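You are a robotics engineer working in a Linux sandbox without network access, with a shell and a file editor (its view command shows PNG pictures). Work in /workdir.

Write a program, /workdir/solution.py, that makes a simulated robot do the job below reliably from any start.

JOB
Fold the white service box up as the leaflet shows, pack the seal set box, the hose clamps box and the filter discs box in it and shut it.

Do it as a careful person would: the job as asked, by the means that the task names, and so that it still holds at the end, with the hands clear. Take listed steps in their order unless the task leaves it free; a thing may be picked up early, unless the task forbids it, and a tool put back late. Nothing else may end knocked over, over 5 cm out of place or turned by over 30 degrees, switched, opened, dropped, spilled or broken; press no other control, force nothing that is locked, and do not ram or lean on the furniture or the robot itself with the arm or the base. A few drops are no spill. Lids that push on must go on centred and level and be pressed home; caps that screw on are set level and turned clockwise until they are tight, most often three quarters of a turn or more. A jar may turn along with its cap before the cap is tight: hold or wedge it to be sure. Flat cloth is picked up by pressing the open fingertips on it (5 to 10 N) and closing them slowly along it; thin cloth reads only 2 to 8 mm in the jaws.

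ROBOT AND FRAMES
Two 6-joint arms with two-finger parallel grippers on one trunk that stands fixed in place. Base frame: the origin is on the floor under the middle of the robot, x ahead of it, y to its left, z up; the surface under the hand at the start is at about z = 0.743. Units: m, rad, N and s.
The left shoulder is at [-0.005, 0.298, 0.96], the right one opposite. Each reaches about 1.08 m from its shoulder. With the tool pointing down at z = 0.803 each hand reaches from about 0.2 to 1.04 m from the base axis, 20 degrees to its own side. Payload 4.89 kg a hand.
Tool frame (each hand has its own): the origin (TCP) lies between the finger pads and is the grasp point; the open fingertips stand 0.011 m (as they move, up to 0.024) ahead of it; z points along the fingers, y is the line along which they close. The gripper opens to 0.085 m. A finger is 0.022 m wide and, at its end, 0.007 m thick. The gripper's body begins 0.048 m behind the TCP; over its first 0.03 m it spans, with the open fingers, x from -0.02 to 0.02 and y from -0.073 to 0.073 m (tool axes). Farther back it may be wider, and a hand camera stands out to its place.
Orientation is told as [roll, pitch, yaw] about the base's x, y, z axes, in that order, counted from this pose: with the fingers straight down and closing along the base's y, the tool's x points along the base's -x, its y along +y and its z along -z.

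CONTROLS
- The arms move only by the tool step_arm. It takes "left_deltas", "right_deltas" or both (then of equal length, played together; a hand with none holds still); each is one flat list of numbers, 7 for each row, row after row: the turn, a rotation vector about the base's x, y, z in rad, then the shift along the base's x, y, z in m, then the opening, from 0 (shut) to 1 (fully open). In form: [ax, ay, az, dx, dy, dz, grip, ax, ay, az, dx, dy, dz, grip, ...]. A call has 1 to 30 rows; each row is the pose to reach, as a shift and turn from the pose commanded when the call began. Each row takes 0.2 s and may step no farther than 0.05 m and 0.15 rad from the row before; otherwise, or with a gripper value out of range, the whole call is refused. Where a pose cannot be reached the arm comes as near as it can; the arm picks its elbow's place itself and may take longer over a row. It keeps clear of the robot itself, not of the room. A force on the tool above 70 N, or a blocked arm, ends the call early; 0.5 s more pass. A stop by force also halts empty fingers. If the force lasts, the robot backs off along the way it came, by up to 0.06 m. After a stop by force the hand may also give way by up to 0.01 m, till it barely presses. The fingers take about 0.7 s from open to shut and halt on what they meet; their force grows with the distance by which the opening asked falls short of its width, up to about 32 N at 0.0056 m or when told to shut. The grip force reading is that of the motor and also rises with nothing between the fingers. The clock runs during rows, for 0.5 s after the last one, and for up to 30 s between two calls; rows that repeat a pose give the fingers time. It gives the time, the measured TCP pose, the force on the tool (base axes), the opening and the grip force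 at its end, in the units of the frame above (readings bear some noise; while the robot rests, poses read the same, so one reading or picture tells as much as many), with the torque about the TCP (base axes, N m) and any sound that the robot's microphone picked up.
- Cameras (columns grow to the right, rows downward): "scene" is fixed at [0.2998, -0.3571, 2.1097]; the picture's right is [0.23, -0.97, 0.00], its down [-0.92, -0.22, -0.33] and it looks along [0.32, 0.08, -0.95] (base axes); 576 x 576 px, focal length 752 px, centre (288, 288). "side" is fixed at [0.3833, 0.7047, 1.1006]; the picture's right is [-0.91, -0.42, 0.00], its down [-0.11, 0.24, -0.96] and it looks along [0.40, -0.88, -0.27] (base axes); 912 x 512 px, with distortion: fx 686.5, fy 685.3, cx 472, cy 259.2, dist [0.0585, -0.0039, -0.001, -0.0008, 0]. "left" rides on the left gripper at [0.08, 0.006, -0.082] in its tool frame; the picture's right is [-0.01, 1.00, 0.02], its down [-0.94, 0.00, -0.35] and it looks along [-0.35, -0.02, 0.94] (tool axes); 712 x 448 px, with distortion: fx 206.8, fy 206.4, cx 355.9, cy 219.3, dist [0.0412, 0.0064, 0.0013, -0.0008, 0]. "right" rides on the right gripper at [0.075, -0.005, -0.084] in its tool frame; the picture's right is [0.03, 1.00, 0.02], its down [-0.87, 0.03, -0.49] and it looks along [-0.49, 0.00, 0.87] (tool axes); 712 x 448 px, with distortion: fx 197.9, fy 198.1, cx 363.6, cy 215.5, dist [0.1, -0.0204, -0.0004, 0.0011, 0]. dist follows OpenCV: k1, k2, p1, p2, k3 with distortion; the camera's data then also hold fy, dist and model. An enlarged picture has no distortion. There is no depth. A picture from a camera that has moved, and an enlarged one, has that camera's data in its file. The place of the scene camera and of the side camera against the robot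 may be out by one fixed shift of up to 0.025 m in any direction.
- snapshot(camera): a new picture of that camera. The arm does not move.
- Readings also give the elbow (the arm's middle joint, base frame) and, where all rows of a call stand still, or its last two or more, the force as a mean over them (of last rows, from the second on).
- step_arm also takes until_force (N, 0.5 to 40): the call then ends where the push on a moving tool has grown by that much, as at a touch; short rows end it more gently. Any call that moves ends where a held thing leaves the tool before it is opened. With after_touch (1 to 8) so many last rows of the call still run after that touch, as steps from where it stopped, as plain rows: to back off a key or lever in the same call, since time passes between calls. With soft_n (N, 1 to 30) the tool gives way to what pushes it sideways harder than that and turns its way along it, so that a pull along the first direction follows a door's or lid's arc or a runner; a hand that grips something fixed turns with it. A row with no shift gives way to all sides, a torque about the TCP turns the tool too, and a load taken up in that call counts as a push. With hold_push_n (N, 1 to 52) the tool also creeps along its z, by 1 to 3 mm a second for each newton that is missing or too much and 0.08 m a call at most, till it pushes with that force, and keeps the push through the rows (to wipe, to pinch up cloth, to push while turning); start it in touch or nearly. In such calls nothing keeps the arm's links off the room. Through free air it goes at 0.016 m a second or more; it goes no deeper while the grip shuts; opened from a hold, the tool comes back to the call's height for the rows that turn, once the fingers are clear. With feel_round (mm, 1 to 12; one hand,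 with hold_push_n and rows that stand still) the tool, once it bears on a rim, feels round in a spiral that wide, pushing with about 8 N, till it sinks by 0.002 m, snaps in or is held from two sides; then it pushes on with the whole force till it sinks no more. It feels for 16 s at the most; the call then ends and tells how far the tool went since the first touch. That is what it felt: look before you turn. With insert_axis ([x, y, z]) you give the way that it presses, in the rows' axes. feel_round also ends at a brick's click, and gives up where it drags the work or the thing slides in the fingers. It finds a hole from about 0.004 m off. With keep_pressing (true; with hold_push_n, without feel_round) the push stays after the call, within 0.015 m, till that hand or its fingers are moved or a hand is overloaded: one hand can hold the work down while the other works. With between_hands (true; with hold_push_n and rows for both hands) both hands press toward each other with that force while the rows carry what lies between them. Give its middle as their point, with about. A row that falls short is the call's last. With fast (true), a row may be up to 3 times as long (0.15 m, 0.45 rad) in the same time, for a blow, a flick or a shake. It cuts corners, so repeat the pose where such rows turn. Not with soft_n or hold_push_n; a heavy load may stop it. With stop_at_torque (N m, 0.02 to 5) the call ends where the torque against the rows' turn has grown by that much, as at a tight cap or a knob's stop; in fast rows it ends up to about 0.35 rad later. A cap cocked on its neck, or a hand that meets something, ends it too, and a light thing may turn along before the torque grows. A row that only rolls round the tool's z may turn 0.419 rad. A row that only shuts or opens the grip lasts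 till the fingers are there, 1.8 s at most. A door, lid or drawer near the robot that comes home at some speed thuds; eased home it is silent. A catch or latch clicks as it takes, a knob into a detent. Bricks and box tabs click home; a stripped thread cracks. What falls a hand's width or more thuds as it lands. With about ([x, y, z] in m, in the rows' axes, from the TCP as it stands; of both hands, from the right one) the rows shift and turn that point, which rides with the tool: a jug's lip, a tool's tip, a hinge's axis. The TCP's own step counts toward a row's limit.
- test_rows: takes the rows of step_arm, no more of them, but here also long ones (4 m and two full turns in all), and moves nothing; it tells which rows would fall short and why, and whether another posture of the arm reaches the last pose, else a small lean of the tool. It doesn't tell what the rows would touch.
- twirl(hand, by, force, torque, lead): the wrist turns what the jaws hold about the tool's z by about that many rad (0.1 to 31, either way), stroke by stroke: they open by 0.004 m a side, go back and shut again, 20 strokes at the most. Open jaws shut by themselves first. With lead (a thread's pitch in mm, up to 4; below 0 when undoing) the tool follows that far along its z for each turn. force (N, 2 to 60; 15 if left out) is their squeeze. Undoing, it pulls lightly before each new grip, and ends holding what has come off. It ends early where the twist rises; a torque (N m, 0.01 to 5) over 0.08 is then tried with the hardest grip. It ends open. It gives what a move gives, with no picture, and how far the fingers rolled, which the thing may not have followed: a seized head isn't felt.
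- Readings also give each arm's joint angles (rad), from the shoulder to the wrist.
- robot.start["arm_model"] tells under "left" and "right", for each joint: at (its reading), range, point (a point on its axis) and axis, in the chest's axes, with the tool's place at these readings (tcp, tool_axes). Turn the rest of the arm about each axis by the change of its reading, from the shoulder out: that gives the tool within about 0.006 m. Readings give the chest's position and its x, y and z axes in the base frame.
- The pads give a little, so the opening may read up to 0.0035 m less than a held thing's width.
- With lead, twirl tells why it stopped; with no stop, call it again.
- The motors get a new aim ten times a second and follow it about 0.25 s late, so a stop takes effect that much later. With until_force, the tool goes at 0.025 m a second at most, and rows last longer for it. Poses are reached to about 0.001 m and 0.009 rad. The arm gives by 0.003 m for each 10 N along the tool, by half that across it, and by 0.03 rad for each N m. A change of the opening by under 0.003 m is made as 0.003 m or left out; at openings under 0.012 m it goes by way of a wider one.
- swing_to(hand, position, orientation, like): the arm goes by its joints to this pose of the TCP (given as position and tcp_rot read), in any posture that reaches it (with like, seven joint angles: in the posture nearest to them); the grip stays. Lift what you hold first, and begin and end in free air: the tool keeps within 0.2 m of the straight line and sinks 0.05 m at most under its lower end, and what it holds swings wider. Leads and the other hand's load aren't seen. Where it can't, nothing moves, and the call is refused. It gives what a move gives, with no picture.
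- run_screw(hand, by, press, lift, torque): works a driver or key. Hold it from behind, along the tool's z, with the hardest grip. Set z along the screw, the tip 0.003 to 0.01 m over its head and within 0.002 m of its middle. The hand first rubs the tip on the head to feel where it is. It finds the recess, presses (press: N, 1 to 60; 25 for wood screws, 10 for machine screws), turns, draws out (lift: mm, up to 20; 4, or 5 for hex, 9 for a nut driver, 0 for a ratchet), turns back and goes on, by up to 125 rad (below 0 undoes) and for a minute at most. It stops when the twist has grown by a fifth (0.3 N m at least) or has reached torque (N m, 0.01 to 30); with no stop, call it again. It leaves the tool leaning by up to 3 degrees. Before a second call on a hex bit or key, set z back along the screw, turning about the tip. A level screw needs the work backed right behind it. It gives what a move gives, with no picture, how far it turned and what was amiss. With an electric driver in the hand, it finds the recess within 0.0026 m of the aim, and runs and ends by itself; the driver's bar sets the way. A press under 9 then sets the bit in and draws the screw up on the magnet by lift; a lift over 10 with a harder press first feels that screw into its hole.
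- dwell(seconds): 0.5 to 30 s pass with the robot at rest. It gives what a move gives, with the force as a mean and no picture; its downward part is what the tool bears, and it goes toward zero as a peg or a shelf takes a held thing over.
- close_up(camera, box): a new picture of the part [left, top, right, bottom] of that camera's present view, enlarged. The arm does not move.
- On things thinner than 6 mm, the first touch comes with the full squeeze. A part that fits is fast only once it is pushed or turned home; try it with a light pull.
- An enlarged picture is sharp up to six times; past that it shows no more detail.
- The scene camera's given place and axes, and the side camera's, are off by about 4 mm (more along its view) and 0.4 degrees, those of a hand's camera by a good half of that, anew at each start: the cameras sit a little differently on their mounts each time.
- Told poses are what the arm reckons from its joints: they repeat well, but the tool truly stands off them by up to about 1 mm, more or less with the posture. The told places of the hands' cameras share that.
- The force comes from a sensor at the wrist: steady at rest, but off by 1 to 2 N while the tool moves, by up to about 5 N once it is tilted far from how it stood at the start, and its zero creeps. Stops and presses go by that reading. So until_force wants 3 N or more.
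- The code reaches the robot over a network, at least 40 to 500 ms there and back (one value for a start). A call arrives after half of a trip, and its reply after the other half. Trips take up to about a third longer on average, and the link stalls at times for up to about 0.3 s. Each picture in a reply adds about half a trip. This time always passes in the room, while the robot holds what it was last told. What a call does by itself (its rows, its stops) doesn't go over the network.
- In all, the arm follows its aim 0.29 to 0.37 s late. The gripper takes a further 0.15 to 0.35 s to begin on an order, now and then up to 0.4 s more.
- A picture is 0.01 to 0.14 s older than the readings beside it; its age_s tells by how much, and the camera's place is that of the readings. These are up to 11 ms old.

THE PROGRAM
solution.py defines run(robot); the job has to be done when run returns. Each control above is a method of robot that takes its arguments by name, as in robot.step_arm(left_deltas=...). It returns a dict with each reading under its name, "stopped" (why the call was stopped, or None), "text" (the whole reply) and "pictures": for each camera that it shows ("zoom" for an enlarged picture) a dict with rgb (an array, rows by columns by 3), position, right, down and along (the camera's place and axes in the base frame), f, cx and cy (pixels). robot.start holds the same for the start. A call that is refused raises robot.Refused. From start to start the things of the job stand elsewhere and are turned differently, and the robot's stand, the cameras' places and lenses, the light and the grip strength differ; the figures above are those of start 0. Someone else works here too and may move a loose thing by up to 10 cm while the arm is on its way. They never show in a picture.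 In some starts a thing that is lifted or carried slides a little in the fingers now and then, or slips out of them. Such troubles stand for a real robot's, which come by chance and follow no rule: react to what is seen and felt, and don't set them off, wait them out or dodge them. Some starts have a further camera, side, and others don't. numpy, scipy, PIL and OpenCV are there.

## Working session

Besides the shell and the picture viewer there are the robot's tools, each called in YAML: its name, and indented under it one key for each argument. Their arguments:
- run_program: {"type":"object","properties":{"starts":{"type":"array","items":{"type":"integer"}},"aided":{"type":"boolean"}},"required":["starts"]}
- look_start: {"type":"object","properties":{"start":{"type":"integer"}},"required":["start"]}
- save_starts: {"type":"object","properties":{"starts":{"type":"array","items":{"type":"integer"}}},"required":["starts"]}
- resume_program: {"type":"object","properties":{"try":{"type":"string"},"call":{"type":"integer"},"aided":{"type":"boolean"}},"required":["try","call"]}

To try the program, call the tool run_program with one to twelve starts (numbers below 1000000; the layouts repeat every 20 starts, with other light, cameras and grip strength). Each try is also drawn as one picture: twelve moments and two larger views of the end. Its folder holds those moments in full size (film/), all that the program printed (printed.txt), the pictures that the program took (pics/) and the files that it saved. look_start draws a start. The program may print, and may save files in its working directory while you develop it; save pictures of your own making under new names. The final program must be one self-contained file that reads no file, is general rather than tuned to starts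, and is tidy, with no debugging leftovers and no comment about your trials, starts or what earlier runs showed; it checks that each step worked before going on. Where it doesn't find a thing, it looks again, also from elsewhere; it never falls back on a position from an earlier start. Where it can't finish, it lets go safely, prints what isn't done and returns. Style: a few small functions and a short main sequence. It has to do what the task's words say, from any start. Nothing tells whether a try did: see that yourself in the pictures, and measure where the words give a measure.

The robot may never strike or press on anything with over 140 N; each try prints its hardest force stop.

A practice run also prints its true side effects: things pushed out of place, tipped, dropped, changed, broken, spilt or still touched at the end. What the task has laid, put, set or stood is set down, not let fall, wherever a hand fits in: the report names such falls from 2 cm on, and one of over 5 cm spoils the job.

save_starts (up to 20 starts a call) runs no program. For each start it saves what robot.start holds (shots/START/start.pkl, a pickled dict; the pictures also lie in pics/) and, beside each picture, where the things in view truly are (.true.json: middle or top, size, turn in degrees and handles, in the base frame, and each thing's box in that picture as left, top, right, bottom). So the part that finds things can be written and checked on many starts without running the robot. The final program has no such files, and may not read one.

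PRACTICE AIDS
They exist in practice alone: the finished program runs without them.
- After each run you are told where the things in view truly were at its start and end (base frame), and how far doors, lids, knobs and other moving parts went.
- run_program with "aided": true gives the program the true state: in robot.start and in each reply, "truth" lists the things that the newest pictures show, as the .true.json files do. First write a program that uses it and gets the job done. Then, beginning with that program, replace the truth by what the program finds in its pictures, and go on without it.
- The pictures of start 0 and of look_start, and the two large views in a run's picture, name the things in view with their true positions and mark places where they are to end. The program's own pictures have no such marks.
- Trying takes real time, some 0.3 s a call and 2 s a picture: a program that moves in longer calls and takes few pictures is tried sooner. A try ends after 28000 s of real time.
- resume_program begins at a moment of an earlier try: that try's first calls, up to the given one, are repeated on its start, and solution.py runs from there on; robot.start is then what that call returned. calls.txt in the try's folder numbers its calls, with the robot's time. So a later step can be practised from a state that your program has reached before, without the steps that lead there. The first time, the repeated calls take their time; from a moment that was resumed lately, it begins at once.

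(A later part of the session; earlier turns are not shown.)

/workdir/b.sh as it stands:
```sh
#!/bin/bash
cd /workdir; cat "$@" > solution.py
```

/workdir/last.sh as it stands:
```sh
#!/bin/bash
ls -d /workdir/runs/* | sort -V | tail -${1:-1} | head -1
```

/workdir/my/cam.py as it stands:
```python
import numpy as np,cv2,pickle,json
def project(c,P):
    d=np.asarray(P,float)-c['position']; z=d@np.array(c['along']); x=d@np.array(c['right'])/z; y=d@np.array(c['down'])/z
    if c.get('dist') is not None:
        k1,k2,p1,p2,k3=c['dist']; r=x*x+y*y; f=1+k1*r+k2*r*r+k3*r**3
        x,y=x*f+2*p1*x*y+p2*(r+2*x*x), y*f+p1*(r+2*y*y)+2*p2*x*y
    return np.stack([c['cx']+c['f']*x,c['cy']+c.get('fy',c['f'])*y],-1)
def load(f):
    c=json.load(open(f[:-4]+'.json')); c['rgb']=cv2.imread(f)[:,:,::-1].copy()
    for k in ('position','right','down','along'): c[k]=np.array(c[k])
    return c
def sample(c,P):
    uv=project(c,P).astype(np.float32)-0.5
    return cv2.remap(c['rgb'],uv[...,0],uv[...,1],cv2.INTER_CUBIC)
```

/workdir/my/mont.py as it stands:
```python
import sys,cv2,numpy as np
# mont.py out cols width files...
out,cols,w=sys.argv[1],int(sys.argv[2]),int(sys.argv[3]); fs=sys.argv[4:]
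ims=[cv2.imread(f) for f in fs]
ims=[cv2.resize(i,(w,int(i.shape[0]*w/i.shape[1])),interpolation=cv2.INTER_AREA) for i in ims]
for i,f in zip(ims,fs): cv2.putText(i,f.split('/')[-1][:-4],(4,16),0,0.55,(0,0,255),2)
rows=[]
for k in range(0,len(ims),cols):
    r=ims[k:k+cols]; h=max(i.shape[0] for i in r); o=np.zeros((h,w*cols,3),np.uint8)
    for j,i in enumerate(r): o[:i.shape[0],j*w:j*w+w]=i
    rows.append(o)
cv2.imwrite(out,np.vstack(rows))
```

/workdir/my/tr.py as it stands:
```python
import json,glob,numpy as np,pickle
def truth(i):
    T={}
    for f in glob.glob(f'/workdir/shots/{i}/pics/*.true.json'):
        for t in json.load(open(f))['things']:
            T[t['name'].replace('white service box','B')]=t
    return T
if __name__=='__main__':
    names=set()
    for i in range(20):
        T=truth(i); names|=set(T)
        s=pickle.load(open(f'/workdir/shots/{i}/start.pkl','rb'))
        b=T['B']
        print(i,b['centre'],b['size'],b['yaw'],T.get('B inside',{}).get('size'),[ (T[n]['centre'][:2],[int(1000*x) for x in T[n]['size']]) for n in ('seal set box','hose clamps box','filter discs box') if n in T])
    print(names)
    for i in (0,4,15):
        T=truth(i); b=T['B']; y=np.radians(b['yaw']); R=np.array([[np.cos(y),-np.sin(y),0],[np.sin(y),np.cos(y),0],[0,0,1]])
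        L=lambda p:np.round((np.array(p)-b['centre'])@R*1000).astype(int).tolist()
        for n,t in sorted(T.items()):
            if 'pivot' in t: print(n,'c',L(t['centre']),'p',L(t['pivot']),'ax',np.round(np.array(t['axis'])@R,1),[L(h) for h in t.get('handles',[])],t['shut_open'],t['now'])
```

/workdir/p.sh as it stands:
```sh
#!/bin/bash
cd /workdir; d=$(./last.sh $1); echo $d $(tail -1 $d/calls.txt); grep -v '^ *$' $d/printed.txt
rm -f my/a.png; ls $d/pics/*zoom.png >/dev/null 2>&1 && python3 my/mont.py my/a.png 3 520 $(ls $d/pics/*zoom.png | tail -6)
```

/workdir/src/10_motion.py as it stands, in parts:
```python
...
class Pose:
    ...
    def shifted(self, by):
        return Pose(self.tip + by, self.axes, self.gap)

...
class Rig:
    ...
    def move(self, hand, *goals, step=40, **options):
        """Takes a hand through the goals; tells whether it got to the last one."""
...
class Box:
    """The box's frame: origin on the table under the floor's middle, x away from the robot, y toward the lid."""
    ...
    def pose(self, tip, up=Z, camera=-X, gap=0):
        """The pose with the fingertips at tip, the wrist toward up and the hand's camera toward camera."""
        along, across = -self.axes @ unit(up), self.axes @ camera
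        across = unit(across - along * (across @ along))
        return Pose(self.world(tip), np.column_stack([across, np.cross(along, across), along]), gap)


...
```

```bash
cd /workdir && ./p.sh
```

```text
/workdir/runs/037_start6 232 671.5 s close_up
resync [ 0.   0.6 -5.9]
[7] hold t=540 FL [-1.1  0.2 -0.7] FR [-0.2  2.3 27.1] sL=89 sR=89 efL=90 efR=90 ebL=94 ebR=93 fw=90 wt=91 iw=88 bw=-1 flap=62 B=([0.659, -0.045, 0.734], 7.0, 1)
[10] pinch t=546 FL [-0.5 -3.5  0.4] FR [-0.2  3.2 26.7] wt=92 flap=60 B=([0.659, -0.045, 0.734], 7.0, 0)
0.0029
[12] 70 t=552 FL [-3.5  0.8  1.5] FR [-0.2  4.2 26.7] bw=62 flap=48 B=([0.659, -0.045, 0.734], 7.0, 1)
[14] rest t=564 FL [-1.2  1.1 -0.4] FR [-0.8  4.1 25.6] bw=25 flap=56 B=([0.659, -0.046, 0.734], 7.0, 0)
[15] near t=569 FL [-1.   0.6 -0.9] FR [-1.1  4.2 26. ] 
[17] up t=576 FL [-1.2  2.9 -0.8] FR [-0.5  3.7 25.9] bw=87 lid=5
[19] rest t=584 FL [-1.3  0.6 -0.8] FR [-1.1  3.5 25.8] lid=0
resync [-1.6 -1.  -1.8]
[25] ready t=592 FL [-0.9 -0.4 -1. ] FR [ 0.7 -0.7 -0.1] bw=37 wL=94 wR=95 B=([0.658, -0.047, 0.734], 7.0, 0)
[658.  -47.  732.5] 6.835343763142516
[30] rim t=602 FL [-0.7  0.4  0.3] FR [-2.   0.7 16.8] 
[31] near t=605 FL [-1.1  0.6 -0.9] FR [-0.7 -0.9 18.8] 
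[33] up t=612 FL [-0.7  2.2 -1.2] FR [-0.5 -0.8 18.5] bw=90 lid=2
[34] roll t=615 FL [-1.3  2.1 -1.3] FR [ 0.5 -1.8  3.9] 
[35] 135 t=618 FL [-2.3  1.9  2.6] FR [ 2.1 -1.9  4.6] lid=38 B=([0.658, -0.049, 0.734], 7.0, 0)
[36] 30 t=622 FL [-2.5  0.8  8.8] FR [ 2.1 -1.9  4.5] lid=51
[38] pressed t=624 FL [-2.3 -0.3 12.4] FR [ 2.4 -1.7  4.5] lid=59 wR=94
[41] F off t=628 FL [-2.2 -0.4 12.1] FR [ 1.7 -0.3 -0.3] 
[42] tuck t=633 FL [-3.2  2.4 13.4] FR [ 1.9 -2.6  0.3] lid=58 flap=113 B=([0.659, -0.049, 0.734], 7.0, 0)
[44] in t=638 FL [-3.3  5.8 15.9] FR [ 0.7 -2.   0.3] lid=71 flap=106
[46] over t=642 FL [-2.6  3.2 14.3] FR [ 0.8 -0.5  1.1] lid=77 flap=99
[47] down t=645 FL [-1.8  1.2 12.9] FR [1.5 0.  1.9] lid=92 flap=88
[48] L off t=648 FL [-1.  -0.5 -1.4] FR [ 0.7 -0.3  0.7] sL=90 sR=90
[53] F off t=659 FL [-1.1 -0.9 -1.1] FR [ 0.2 -0.3  0. ] ebL=92 ebR=92 bw=88 lid=93 flap=87
[54] later t=671 FL [-0.9 -0.7 -1. ] FR [ 0.2 -0.4 -0. ] 
```

View /workdir/my/a.png

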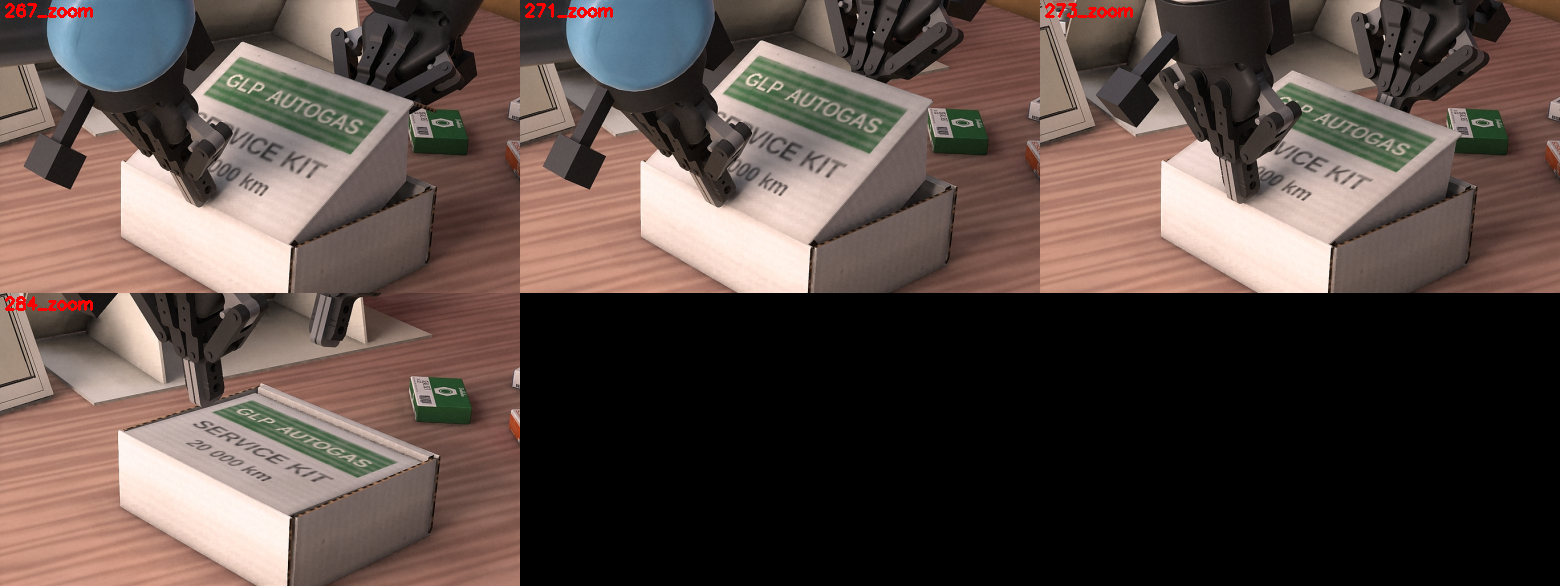

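```bash
cd /workdir
mkdir -p keep && cp -r src keep/src_037
```

```text
(no output)
```

```bash
cd /workdir && cat my/wide.py && python3 my/wide.py && python3 -c "
import cv2;print(cv2.imread('/workdir/my/a.png').shape)"
```

```text
import sys; sys.path.insert(0,'my')
from cam import *
from tr import truth
tiles=[]
for i in range(20):
    z=truth(i)['B']['foot_top_z'][0]
    xs=np.arange(1.3,0.0,-0.005); ys=np.arange(0.9,-1.1,-0.005)
    P=np.stack(np.broadcast_arrays(xs[:,None],ys[None,:],z),-1)
    a=sample(load(f'shots/{i}/pics/000_scene.png'),P)
    c=load(f'shots/{i}/pics/000_right.png'); b=sample(c,P)
    d=P-c['position']; ok=(d@c['along'])/np.linalg.norm(d,axis=-1)>0.5
    m=(a.sum(-1)==0)&ok; a[m]=b[m]
    a=np.ascontiguousarray(a[:,:,::-1])
    for y in (0.5,0,-0.5,-0.75): cv2.line(a,(int((0.9-y)*200),230),(int((0.9-y)*200),260),(0,255,255),1)
    for x in (0.5,1.0): cv2.line(a,(0,int((1.3-x)*200)),(20,int((1.3-x)*200)),(0,255,255),1)
    cv2.putText(a,str(i),(3,18),0,0.7,(0,0,255),2); tiles.append(a)
cv2.imwrite('my/a.png',np.vstack([np.hstack(tiles[r*4:r*4+4]) for r in range(5)]))
(1300, 1600, 3)
```

View /workdir/my/a.png

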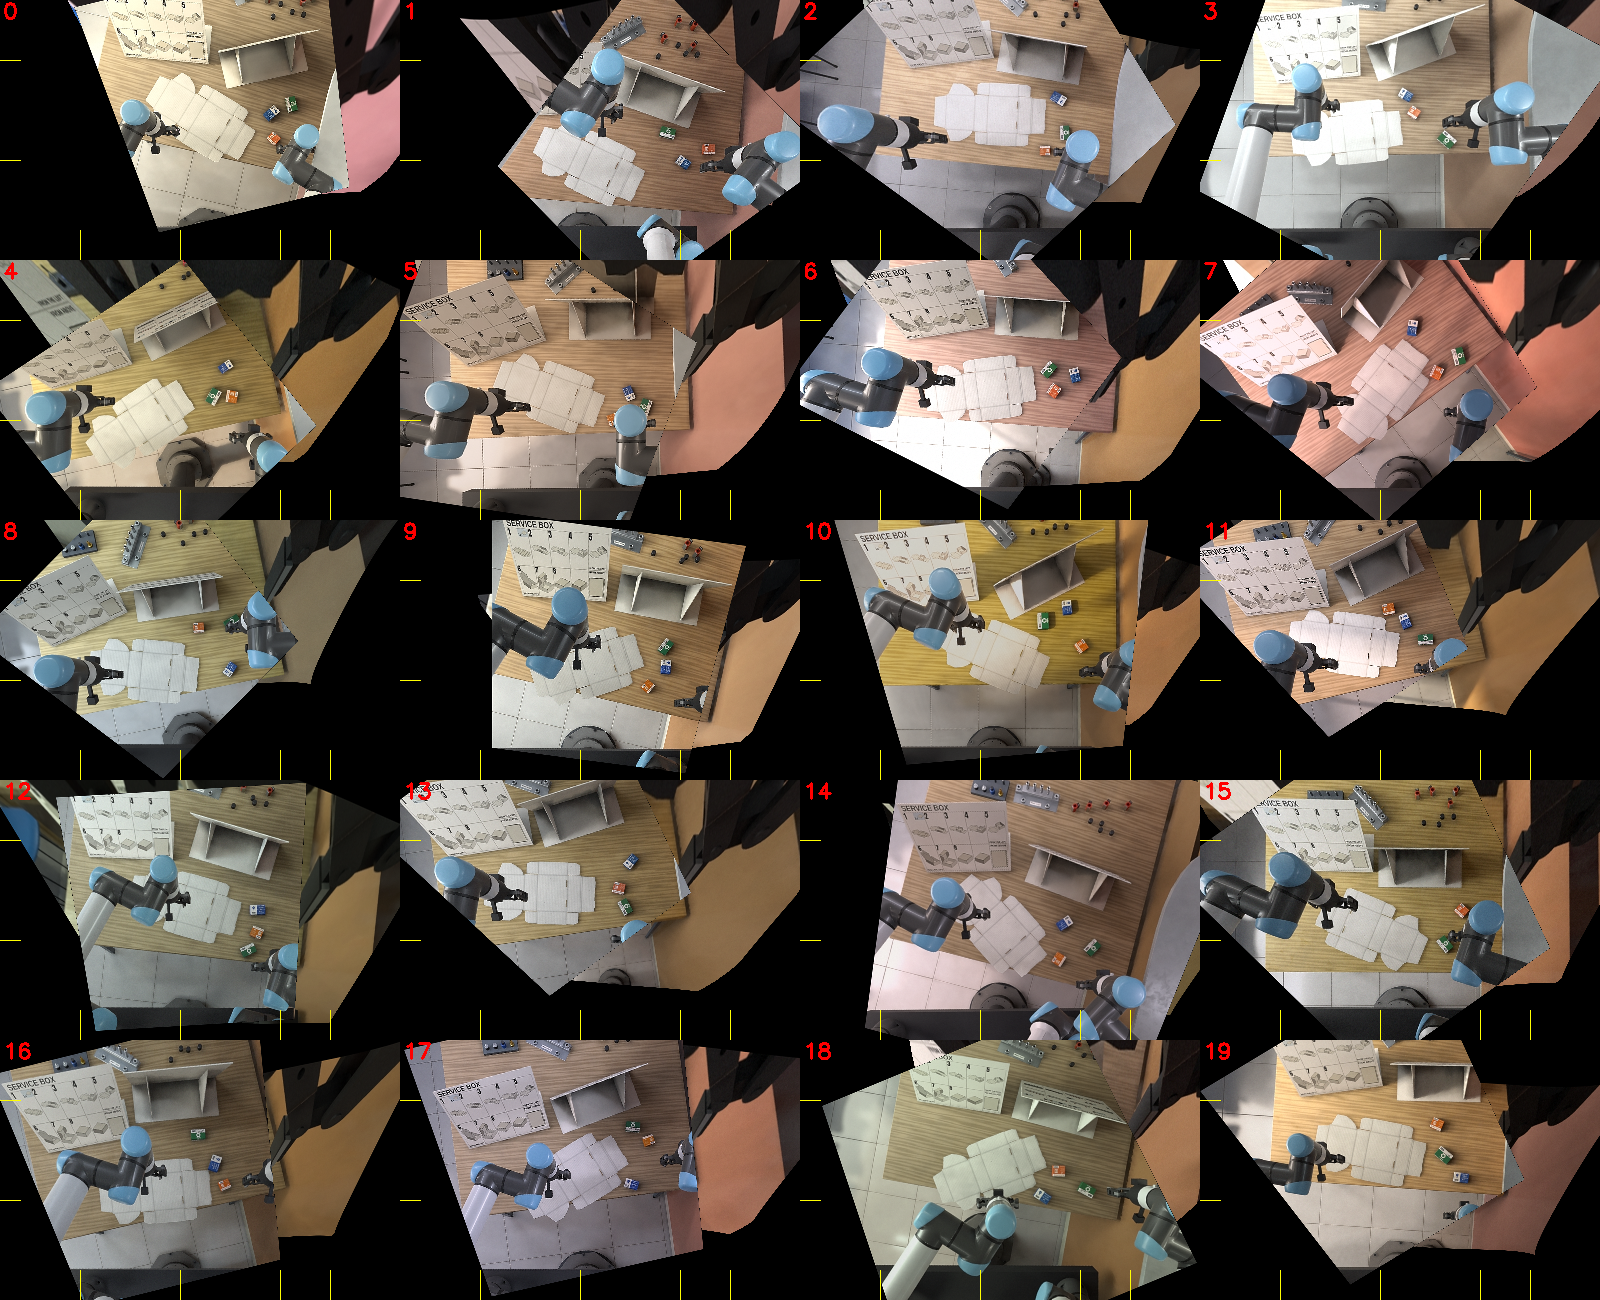

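```bash
cd /workdir && python3 - <<'E'
import pickle,numpy as np,sys
sys.path.insert(0,'my'); from tr import truth
np.set_printoptions(precision=2,suppress=True,linewidth=200)
for i in range(20):
    s=pickle.load(open(f'shots/{i}/start.pkl','rb')); p=s['pictures']
    print(i,np.array(s['left_position']),np.array(s['right_position']),round(s['left_tcp_rot'][2],2),round(s['right_tcp_rot'][2],2),'sc',np.array(p['scene']['position']),p['scene']['rgb'].shape[:2],int(p['scene']['f']),'dist' in p['scene'],'L',p['left']['rgb'].shape[:2],int(p['left']['f']),'R',p['right']['rgb'].shape[:2],int(p['right']['f']),'side' in p, p['left'].get('model'))
print({k:v for k,v in p['left'].items() if k!='rgb'})
print([ (n,t.get('size')) for n,t in truth(0).items() if not n.startswith('B')])
print(s['arm_model']['right'])
E
cat runs/037_start6/pics/267_zoom.json
```

```text
0 [ 0.56 -0.    1.02] [ 0.49 -0.53  0.99] 0.0 0.0 sc [ 0.3  -0.36  2.11] (576, 576) 751 False L (448, 712) 206 R (448, 712) 197 True radial
1 [ 0.56 -0.07  1.07] [ 0.39 -0.5   1.03] 0.0 0.0 sc [ 0.23 -0.02  1.84] (576, 576) 597 False L (448, 712) 242 R (448, 712) 255 True radial
2 [0.56 0.03 1.07] [ 0.52 -0.46  1.02] 0.0 0.0 sc [ 0.48 -0.4   1.76] (576, 576) 461 False L (448, 712) 204 R (448, 712) 232 True radial
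3 [0.68 0.25 0.98] [ 0.61 -0.25  1.04] 0.0 0.0 sc [0.43 0.13 1.81] (576, 576) 421 False L (448, 712) 236 R (448, 712) 173 True radial
4 [0.62 0.27 1.06] [ 0.49 -0.27  1.01] -0.0 0.0 sc [ 0.67 -0.07  1.82] (576, 576) 540 False L (448, 712) 220 R (448, 712) 198 True radial
5 [0.54 0.15 1.03] [ 0.48 -0.29  1.04] -0.0 -0.0 sc [ 0.45 -0.32  1.79] (576, 576) 530 False L (448, 712) 260 R (448, 712) 184 True radial
6 [0.64 0.09 1.  ] [ 0.4  -0.4   1.02] 0.0 -0.0 sc [ 0.51 -0.32  1.76] (576, 576) 558 False L (448, 712) 248 R (448, 712) 198 True radial
7 [0.55 0.08 1.04] [ 0.51 -0.38  1.05] 0.0 0.0 sc [ 0.45 -0.28  1.85] (576, 576) 552 False L (448, 712) 227 R (448, 712) 197 True radial
8 [0.51 0.24 1.08] [ 0.68 -0.26  1.03] 0.0 0.0 sc [ 0.49 -0.11  1.84] (576, 576) 595 False L (448, 712) 267 R (448, 712) 249 True radial
9 [ 0.56 -0.    1.06] [ 0.37 -0.42  0.99] 0.0 -0.0 sc [ 0.32 -0.07  1.78] (576, 576) 562 False L (448, 712) 213 R (448, 712) 208 True radial
10 [0.65 0.02 0.99] [ 0.48 -0.48  0.97] 0.0 0.0 sc [ 0.31 -0.16  1.8 ] (576, 576) 496 False L (448, 712) 241 R (448, 712) 214 True radial
11 [0.53 0.18 1.05] [ 0.51 -0.23  1.04] -0.0 0.0 sc [ 0.4  -0.11  1.79] (576, 576) 672 False L (448, 712) 274 R (448, 712) 251 True radial
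12 [0.56 0.02 1.08] [ 0.31 -0.36  1.08] 0.0 0.0 sc [ 0.16 -0.07  2.17] (576, 576) 772 False L (448, 712) 207 R (448, 712) 206 True radial
13 [0.65 0.19 1.  ] [ 0.5  -0.26  1.02] 0.0 0.0 sc [ 0.46 -0.22  1.8 ] (576, 576) 644 False L (448, 712) 227 R (448, 712) 203 True radial
14 [ 0.56 -0.02  1.  ] [ 0.31 -0.47  1.02] 0.0 0.0 sc [ 0.37 -0.22  1.84] (576, 576) 413 False L (448, 712) 256 R (448, 712) 236 True radial
15 [0.56 0.05 1.06] [ 0.45 -0.4   1.07] 0.0 0.0 sc [ 0.31 -0.29  1.83] (576, 576) 514 False L (448, 712) 196 R (448, 712) 237 True radial
16 [0.55 0.12 1.  ] [ 0.52 -0.31  0.99] -0.0 0.0 sc [0.27 0.03 1.83] (576, 576) 560 False L (448, 712) 217 R (448, 712) 219 True radial
17 [0.55 0.11 1.04] [ 0.62 -0.39  1.  ] 0.0 0.0 sc [ 0.28 -0.05  2.13] (576, 576) 688 False L (448, 712) 243 R (448, 712) 217 True radial
18 [ 0.56 -0.06  1.05] [ 0.59 -0.54  1.01] 0.0 0.0 sc [ 0.73 -0.03  1.88] (576, 576) 465 False L (448, 712) 265 R (448, 712) 175 True radial
19 [0.66 0.18 0.99] [ 0.43 -0.36  1.04] 0.0 0.0 sc [ 0.43 -0.23  2.13] (576, 576) 731 False L (448, 712) 248 R (448, 712) 273 True radial
{'position': array([0.58, 0.18, 1.07]), 'right': array([-0.07,  1.  , -0.  ]), 'down': array([0.9 , 0.06, 0.43]), 'along': array([ 0.43,  0.02, -0.9 ]), 'f': 248.2, 'cx': 350.7, 'cy': 231.8, 'fy': 248.6, 'dist': array([ 0.09, -0.03, -0.  , -0.  ,  0.  ]), 'model': 'radial', 'age_s': 0.044}
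[('seal set box', [0.071, 0.047, 0.017]), ('hose clamps box', [0.071, 0.046, 0.019]), ('filter discs box', [0.052, 0.048, 0.017])]
{'at': [-0.21188, -0.32707, 0.0, 2.10085, 1.77465, 1.5708, -0.21171], 'range': [[-2.96706, 2.96706], [-1.65806, 1.95477], [0.0, 0.0], [0.03491, 2.86234], [-1.15192, 4.76475], [-2.96706, 2.96706], [-3.05433, 3.05433]], 'point': [[0.06, -0.42, 0.0], [0.089, -0.2851, 0.0], [0.089, -0.2851, 0.0], [-0.072, -0.3844, 0.4025], [0.3034, -0.4652, 0.3234], [0.3301, -0.341, 0.3234], [0.4279, -0.3621, 0.2235]], 'axis': [[0.0, 0.0, 1.0], [0.2103, 0.9776, 0.0], [0.0, 0.0, 0.0], [0.2103, 0.9776, 0.0], [-0.2103, -0.9776, 0.0], [-0.9776, 0.2103, -0.0009], [0.0009, -0.0001, -1.0]], 'slides': [False, False, False, False, False, False, False], 'tcp': [0.4281, -0.3621, 0.0815], 'tool_axes': [[-1.0, 0.0001, -0.0009], [0.0001, 1.0, -0.0001], [0.0009, -0.0001, -1.0]]}
{"position": [0.0148, 0.4827, 1.167], "right": [-0.5348, -0.845, 0.0], "down": [-0.3223, 0.204, -0.9244], "along": [0.7811, -0.4944, -0.3814], "f": 2086.3, "cx": 219.0, "cy": 229.7, "age_s": 0.073}
```

```bash
cd /workdir && cat > dev/t.py <<'E'
def trial(rig):
    room=Box([0,0,743],0)
    rig.move('left',room.pose([540,330,400]))
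    rig.move('right',rig.told['right'].shifted([0,60,60]),room.pose([600,-130,400]))
    for c in ('left','right','scene'): rig.robot.snapshot(camera=c)
E
./b.sh src/10_motion.py src/40_fold.py dev/aid.py dev/t.py
```

```text
(no output)
```

run_program:
  starts: [4,7,1]
  aided: true

```text
start 4: the program ran to its end; ended at 6 s after 5 calls; force stops 0; side effects: none; picture: runs/038_start4/film.png
truly, at the start (base frame, m): white service box middle [0.518, 0.146, 0.75], turned 33.0 degrees; seal set box middle [0.624, -0.171, 0.757], turned -28.0 degrees; white service box inside top [0.517, 0.147, 0.751], turned 33.0 degrees; hose clamps box middle [0.773, -0.23, 0.758], turned 124.0 degrees; filter discs box middle [0.624, -0.262, 0.757], turned -9.0 degrees; white service box right side middle [0.622, 0.213, 0.75], turned to -0.0 degrees (shut 90.0, open 0.0); white service box right back ear middle [0.566, 0.299, 0.75], turned to 0.0 degrees (shut 90.0, open 0.0); white service box right front ear middle [0.678, 0.127, 0.75], turned to -0.0 degrees (shut 90.0, open 0.0); leaflet middle [0.812, 0.465, 0.881], turned -72.0 degrees; white service box back wall middle [0.459, 0.237, 0.75], turned to -0.0 degrees (shut 90.0, open 0.0); white service box right lid wing middle [0.494, 0.388, 0.75], turned to 0.0 degrees (shut 90.0, open 0.0); white service box left front ear middle [0.47, -0.008, 0.75], turned to -0.0 degrees (shut 90.0, open 0.0); white service box front wall middle [0.578, 0.054, 0.75], turned to -0.0 degrees (shut 90.0, open 0.0); white service box lid middle [0.402, 0.324, 0.75], turned to -0.0 degrees (shut 90.0, open 0.0); white service box inner wall middle [0.617, -0.006, 0.75], turned to -0.0 degrees (shut 90.0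, open 0.0); white service box wall top middle [0.597, 0.024, 0.75], turned to -0.0 degrees (shut 90.0, open 0.0)
truly, at the end (base frame, m): white service box middle [0.518, 0.146, 0.75], turned 33.0 degrees; seal set box middle [0.624, -0.171, 0.757], turned -28.0 degrees; white service box inside top [0.517, 0.147, 0.751], turned 33.0 degrees; hose clamps box middle [0.773, -0.23, 0.758], turned 124.0 degrees; filter discs box middle [0.624, -0.262, 0.757], turned -9.0 degrees; white service box right back ear middle [0.566, 0.299, 0.75], turned to 0.0 degrees (shut 90.0, open 0.0); white service box right lid wing middle [0.494, 0.388, 0.75], turned to 0.0 degrees (shut 90.0, open 0.0); white service box inner wall middle [0.617, -0.006, 0.75], turned to -0.0 degrees (shut 90.0, open 0.0); white service box back wall middle [0.459, 0.237, 0.75], turned to -0.0 degrees (shut 90.0, open 0.0); white service box lid middle [0.402, 0.324, 0.75], turned to -0.0 degrees (shut 90.0, open 0.0); white service box right side middle [0.622, 0.213, 0.75], turned to -0.0 degrees (shut 90.0, open 0.0); white service box wall top middle [0.597, 0.024, 0.75], turned to -0.0 degrees (shut 90.0, open 0.0); leaflet middle [0.812, 0.465, 0.881], turned -72.0 degrees
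truly, parts that move: white service box right side turns from 90 (shut) to 0 (open) degrees: -0 at the start, -0 to -0 on the way, -0 at the end; white service box right back ear turns from 90 (shut) to 0 (open) degrees: 0 at the start, 0 to 0 on the way, 0 at the end; white service box right front ear turns from 90 (shut) to 0 (open) degrees: -0 at the start, -0 to -0 on the way, -0 at the end; white service box back wall turns from 90 (shut) to 0 (open) degrees: -0 at the start, -0 to -0 on the way, -0 at the end; white service box right lid wing turns from 90 (shut) to 0 (open) degrees: 0 at the start, 0 to 0 on the way, 0 at the end; white service box left front ear turns from 90 (shut) to 0 (open) degrees: -0 at the start, -0 to -0 on the way, -0 at the end; white service box front wall turns from 90 (shut) to 0 (open) degrees: -0 at the start, -0 to -0 on the way, -0 at the end; white service box lid turns from 90 (shut) to 0 (open) degrees: -0 at the start, -0 to -0 on the way, -0 at the end

start 7: the program ran to its end; ended at 6 s after 5 calls; force stops 0; side effects: none; picture: runs/038_start7/film.png
truly, at the start (base frame, m): white service box middle [0.696, -0.045, 0.741], turned 52.0 degrees; seal set box middle [0.823, -0.39, 0.749], turned -166.0 degrees; white service box inside top [0.694, -0.044, 0.743], turned 52.0 degrees; hose clamps box middle [0.966, -0.161, 0.749], turned 172.0 degrees; filter discs box middle [0.743, -0.281, 0.749], turned -25.0 degrees; white service box lid middle [0.528, 0.087, 0.741], turned to -0.0 degrees (shut 90.0, open 0.0); white service box back wall middle [0.61, 0.023, 0.741], turned to -0.0 degrees (shut 90.0, open 0.0); white service box right lid wing middle [0.595, 0.177, 0.741],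 turned to 0.0 degrees (shut 90.0, open 0.0); white service box lid flap middle [0.451, 0.149, 0.741], turned to -0.0 degrees (shut 90.0, open 0.0); white service box left lid wing middle [0.457, 0.002, 0.741], turned to 0.0 degrees (shut 90.0, open 0.0); white service box right back ear middle [0.692, 0.116, 0.741], turned to 0.0 degrees (shut 90.0, open 0.0); white service box left back ear middle [0.538, -0.079, 0.741], turned to 0.0 degrees (shut 90.0, open 0.0); white service box right side middle [0.773, 0.052, 0.741], turned to -0.0 degrees (shut 90.0, open 0.0); white service box left side middle [0.619, -0.143, 0.741], turned to -0.0 degrees (shut 90.0, open 0.0); white service box left front ear middle [0.699, -0.206, 0.741], turned to -0.0 degrees (shut 90.0, open 0.0); white service box front wall middle [0.782, -0.113, 0.741], turned to -0.0 degrees (shut 90.0, open 0.0)
truly, at the end (base frame, m): white service box middle [0.696, -0.045, 0.741], turned 52.0 degrees; seal set box middle [0.823, -0.39, 0.749], turned -166.0 degrees; white service box inside top [0.694, -0.044, 0.743], turned 52.0 degrees; hose clamps box middle [0.966, -0.161, 0.749], turned 172.0 degrees; filter discs box middle [0.743, -0.281, 0.749], turned -25.0 degrees; white service box left side middle [0.619, -0.143, 0.741], turned to -0.0 degrees (shut 90.0, open 0.0); white service box left back ear middle [0.538, -0.079, 0.741], turned to 0.0 degrees (shut 90.0, open 0.0); white service box left front ear middle [0.699, -0.206, 0.741], turned to -0.0 degrees (shut 90.0, open 0.0)
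truly, parts that move: white service box lid turns from 90 (shut) to 0 (open) degrees: -0 at the start, -0 to -0 on the way, -0 at the end; white service box back wall turns from 90 (shut) to 0 (open) degrees: -0 at the start, -0 to -0 on the way, -0 at the end; white service box right lid wing turns from 90 (shut) to 0 (open) degrees: 0 at the start, 0 to 0 on the way, 0 at the end; white service box lid flap turns from 90 (shut) to 0 (open) degrees: -0 at the start, -0 to -0 on the way, -0 at the end; white service box left lid wing turns from 90 (shut) to 0 (open) degrees: 0 at the start, 0 to 0 on the way, 0 at the end; white service box right back ear turns from 90 (shut) to 0 (open) degrees: 0 at the start, 0 to 0 on the way, 0 at the end; white service box left back ear turns from 90 (shut) to 0 (open) degrees: 0 at the start, 0 to 0 on the way, 0 at the end; white service box right side turns from 90 (shut) to 0 (open) degrees: -0 at the start, -0 to -0 on the way, -0 at the end

start 1: the program ran to its end; ended at 8 s after 5 calls; force stops 0; side effects: none; picture: runs/038_start1/film.png
truly, at the start (base frame, m): white service box middle [0.452, -0.092, 0.741], turned -25.0 degrees; seal set box middle [0.629, -0.43, 0.748], turned -105.0 degrees; white service box inside top [0.453, -0.091, 0.742], turned -25.0 degrees; hose clamps box middle [0.481, -0.509, 0.748], turned -125.0 degrees; filter discs box middle [0.547, -0.635, 0.749], turned 88.0 degrees; white service box right back ear middle [0.608, -0.052, 0.741], turned to 0.0 degrees (shut 90.0, open 0.0); white service box right side middle [0.564, -0.145, 0.741], turned to -0.0 degrees (shut 90.0, open 0.0); white service box back wall middle [0.498, 0.007, 0.741], turned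 to -0.0 degrees (shut 90.0, open 0.0); white service box right lid wing middle [0.645, 0.056, 0.741], turned to 0.0 degrees (shut 90.0, open 0.0); white service box lid middle [0.543, 0.101, 0.741], turned to -0.0 degrees (shut 90.0, open 0.0); white service box right front ear middle [0.52, -0.238, 0.741], turned to -0.0 degrees (shut 90.0, open 0.0); white service box inner wall middle [0.375, -0.256, 0.741], turned to -0.0 degrees (shut 90.0, open 0.0); white service box front wall middle [0.405, -0.191, 0.741], turned to -0.0 degrees (shut 90.0, open 0.0); white service box left back ear middle [0.384, 0.053, 0.741], turned to 0.0 degrees (shut 90.0, open 0.0); white service box left side middle [0.34, -0.039, 0.741], turned to -0.0 degrees (shut 90.0, open 0.0); white service box wall top middle [0.39, -0.224, 0.741], turned to -0.0 degrees (shut 90.0, open 0.0)
truly, at the end (base frame, m): white service box middle [0.452, -0.092, 0.741], turned -25.0 degrees; seal set box middle [0.629, -0.43, 0.748], turned -105.0 degrees; white service box inside top [0.453, -0.091, 0.742], turned -25.0 degrees; hose clamps box middle [0.481, -0.509, 0.748], turned -125.0 degrees; filter discs box middle [0.547, -0.635, 0.749], turned 88.0 degrees; white service box right side middle [0.564, -0.145, 0.741], turned to -0.0 degrees (shut 90.0, open 0.0); white service box right back ear middle [0.608, -0.052, 0.741], turned to 0.0 degrees (shut 90.0, open 0.0); white service box right front ear middle [0.52, -0.238, 0.741], turned to -0.0 degrees (shut 90.0, open 0.0)
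truly, parts that move: white service box right back ear turns from 90 (shut) to 0 (open) degrees: 0 at the start, 0 to 0 on the way, 0 at the end; white service box right side turns from 90 (shut) to 0 (open) degrees: -0 at the start, -0 to -0 on the way, -0 at the end; white service box back wall turns from 90 (shut) to 0 (open) degrees: -0 at the start, -0 to -0 on the way, -0 at the end; white service box right lid wing turns from 90 (shut) to 0 (open) degrees: 0 at the start, 0 to 0 on the way, 0 at the end; white service box lid turns from 90 (shut) to 0 (open) degrees: -0 at the start, -0 to -0 on the way, -0 at the end; white service box right front ear turns from 90 (shut) to 0 (open) degrees: -0 at the start, -0 to -0 on the way, -0 at the end; white service box inner wall turns from 90 (shut) to 0 (open) degrees: -0 at the start, -0 to -0 on the way, -0 at the end; white service box front wall turns from 90 (shut) to 0 (open) degrees: -0 at the start, -0 to -0 on the way, -0 at the end
```

```bash
cd /workdir && ls runs | tail -3; python3 my/mont.py my/a.png 3 540 $(for i in 3 2 1; do d=$(./last.sh $i); ls $d/pics/*.png | tail -3; done)
```

```text
038_start1
038_start4
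038_start7
```

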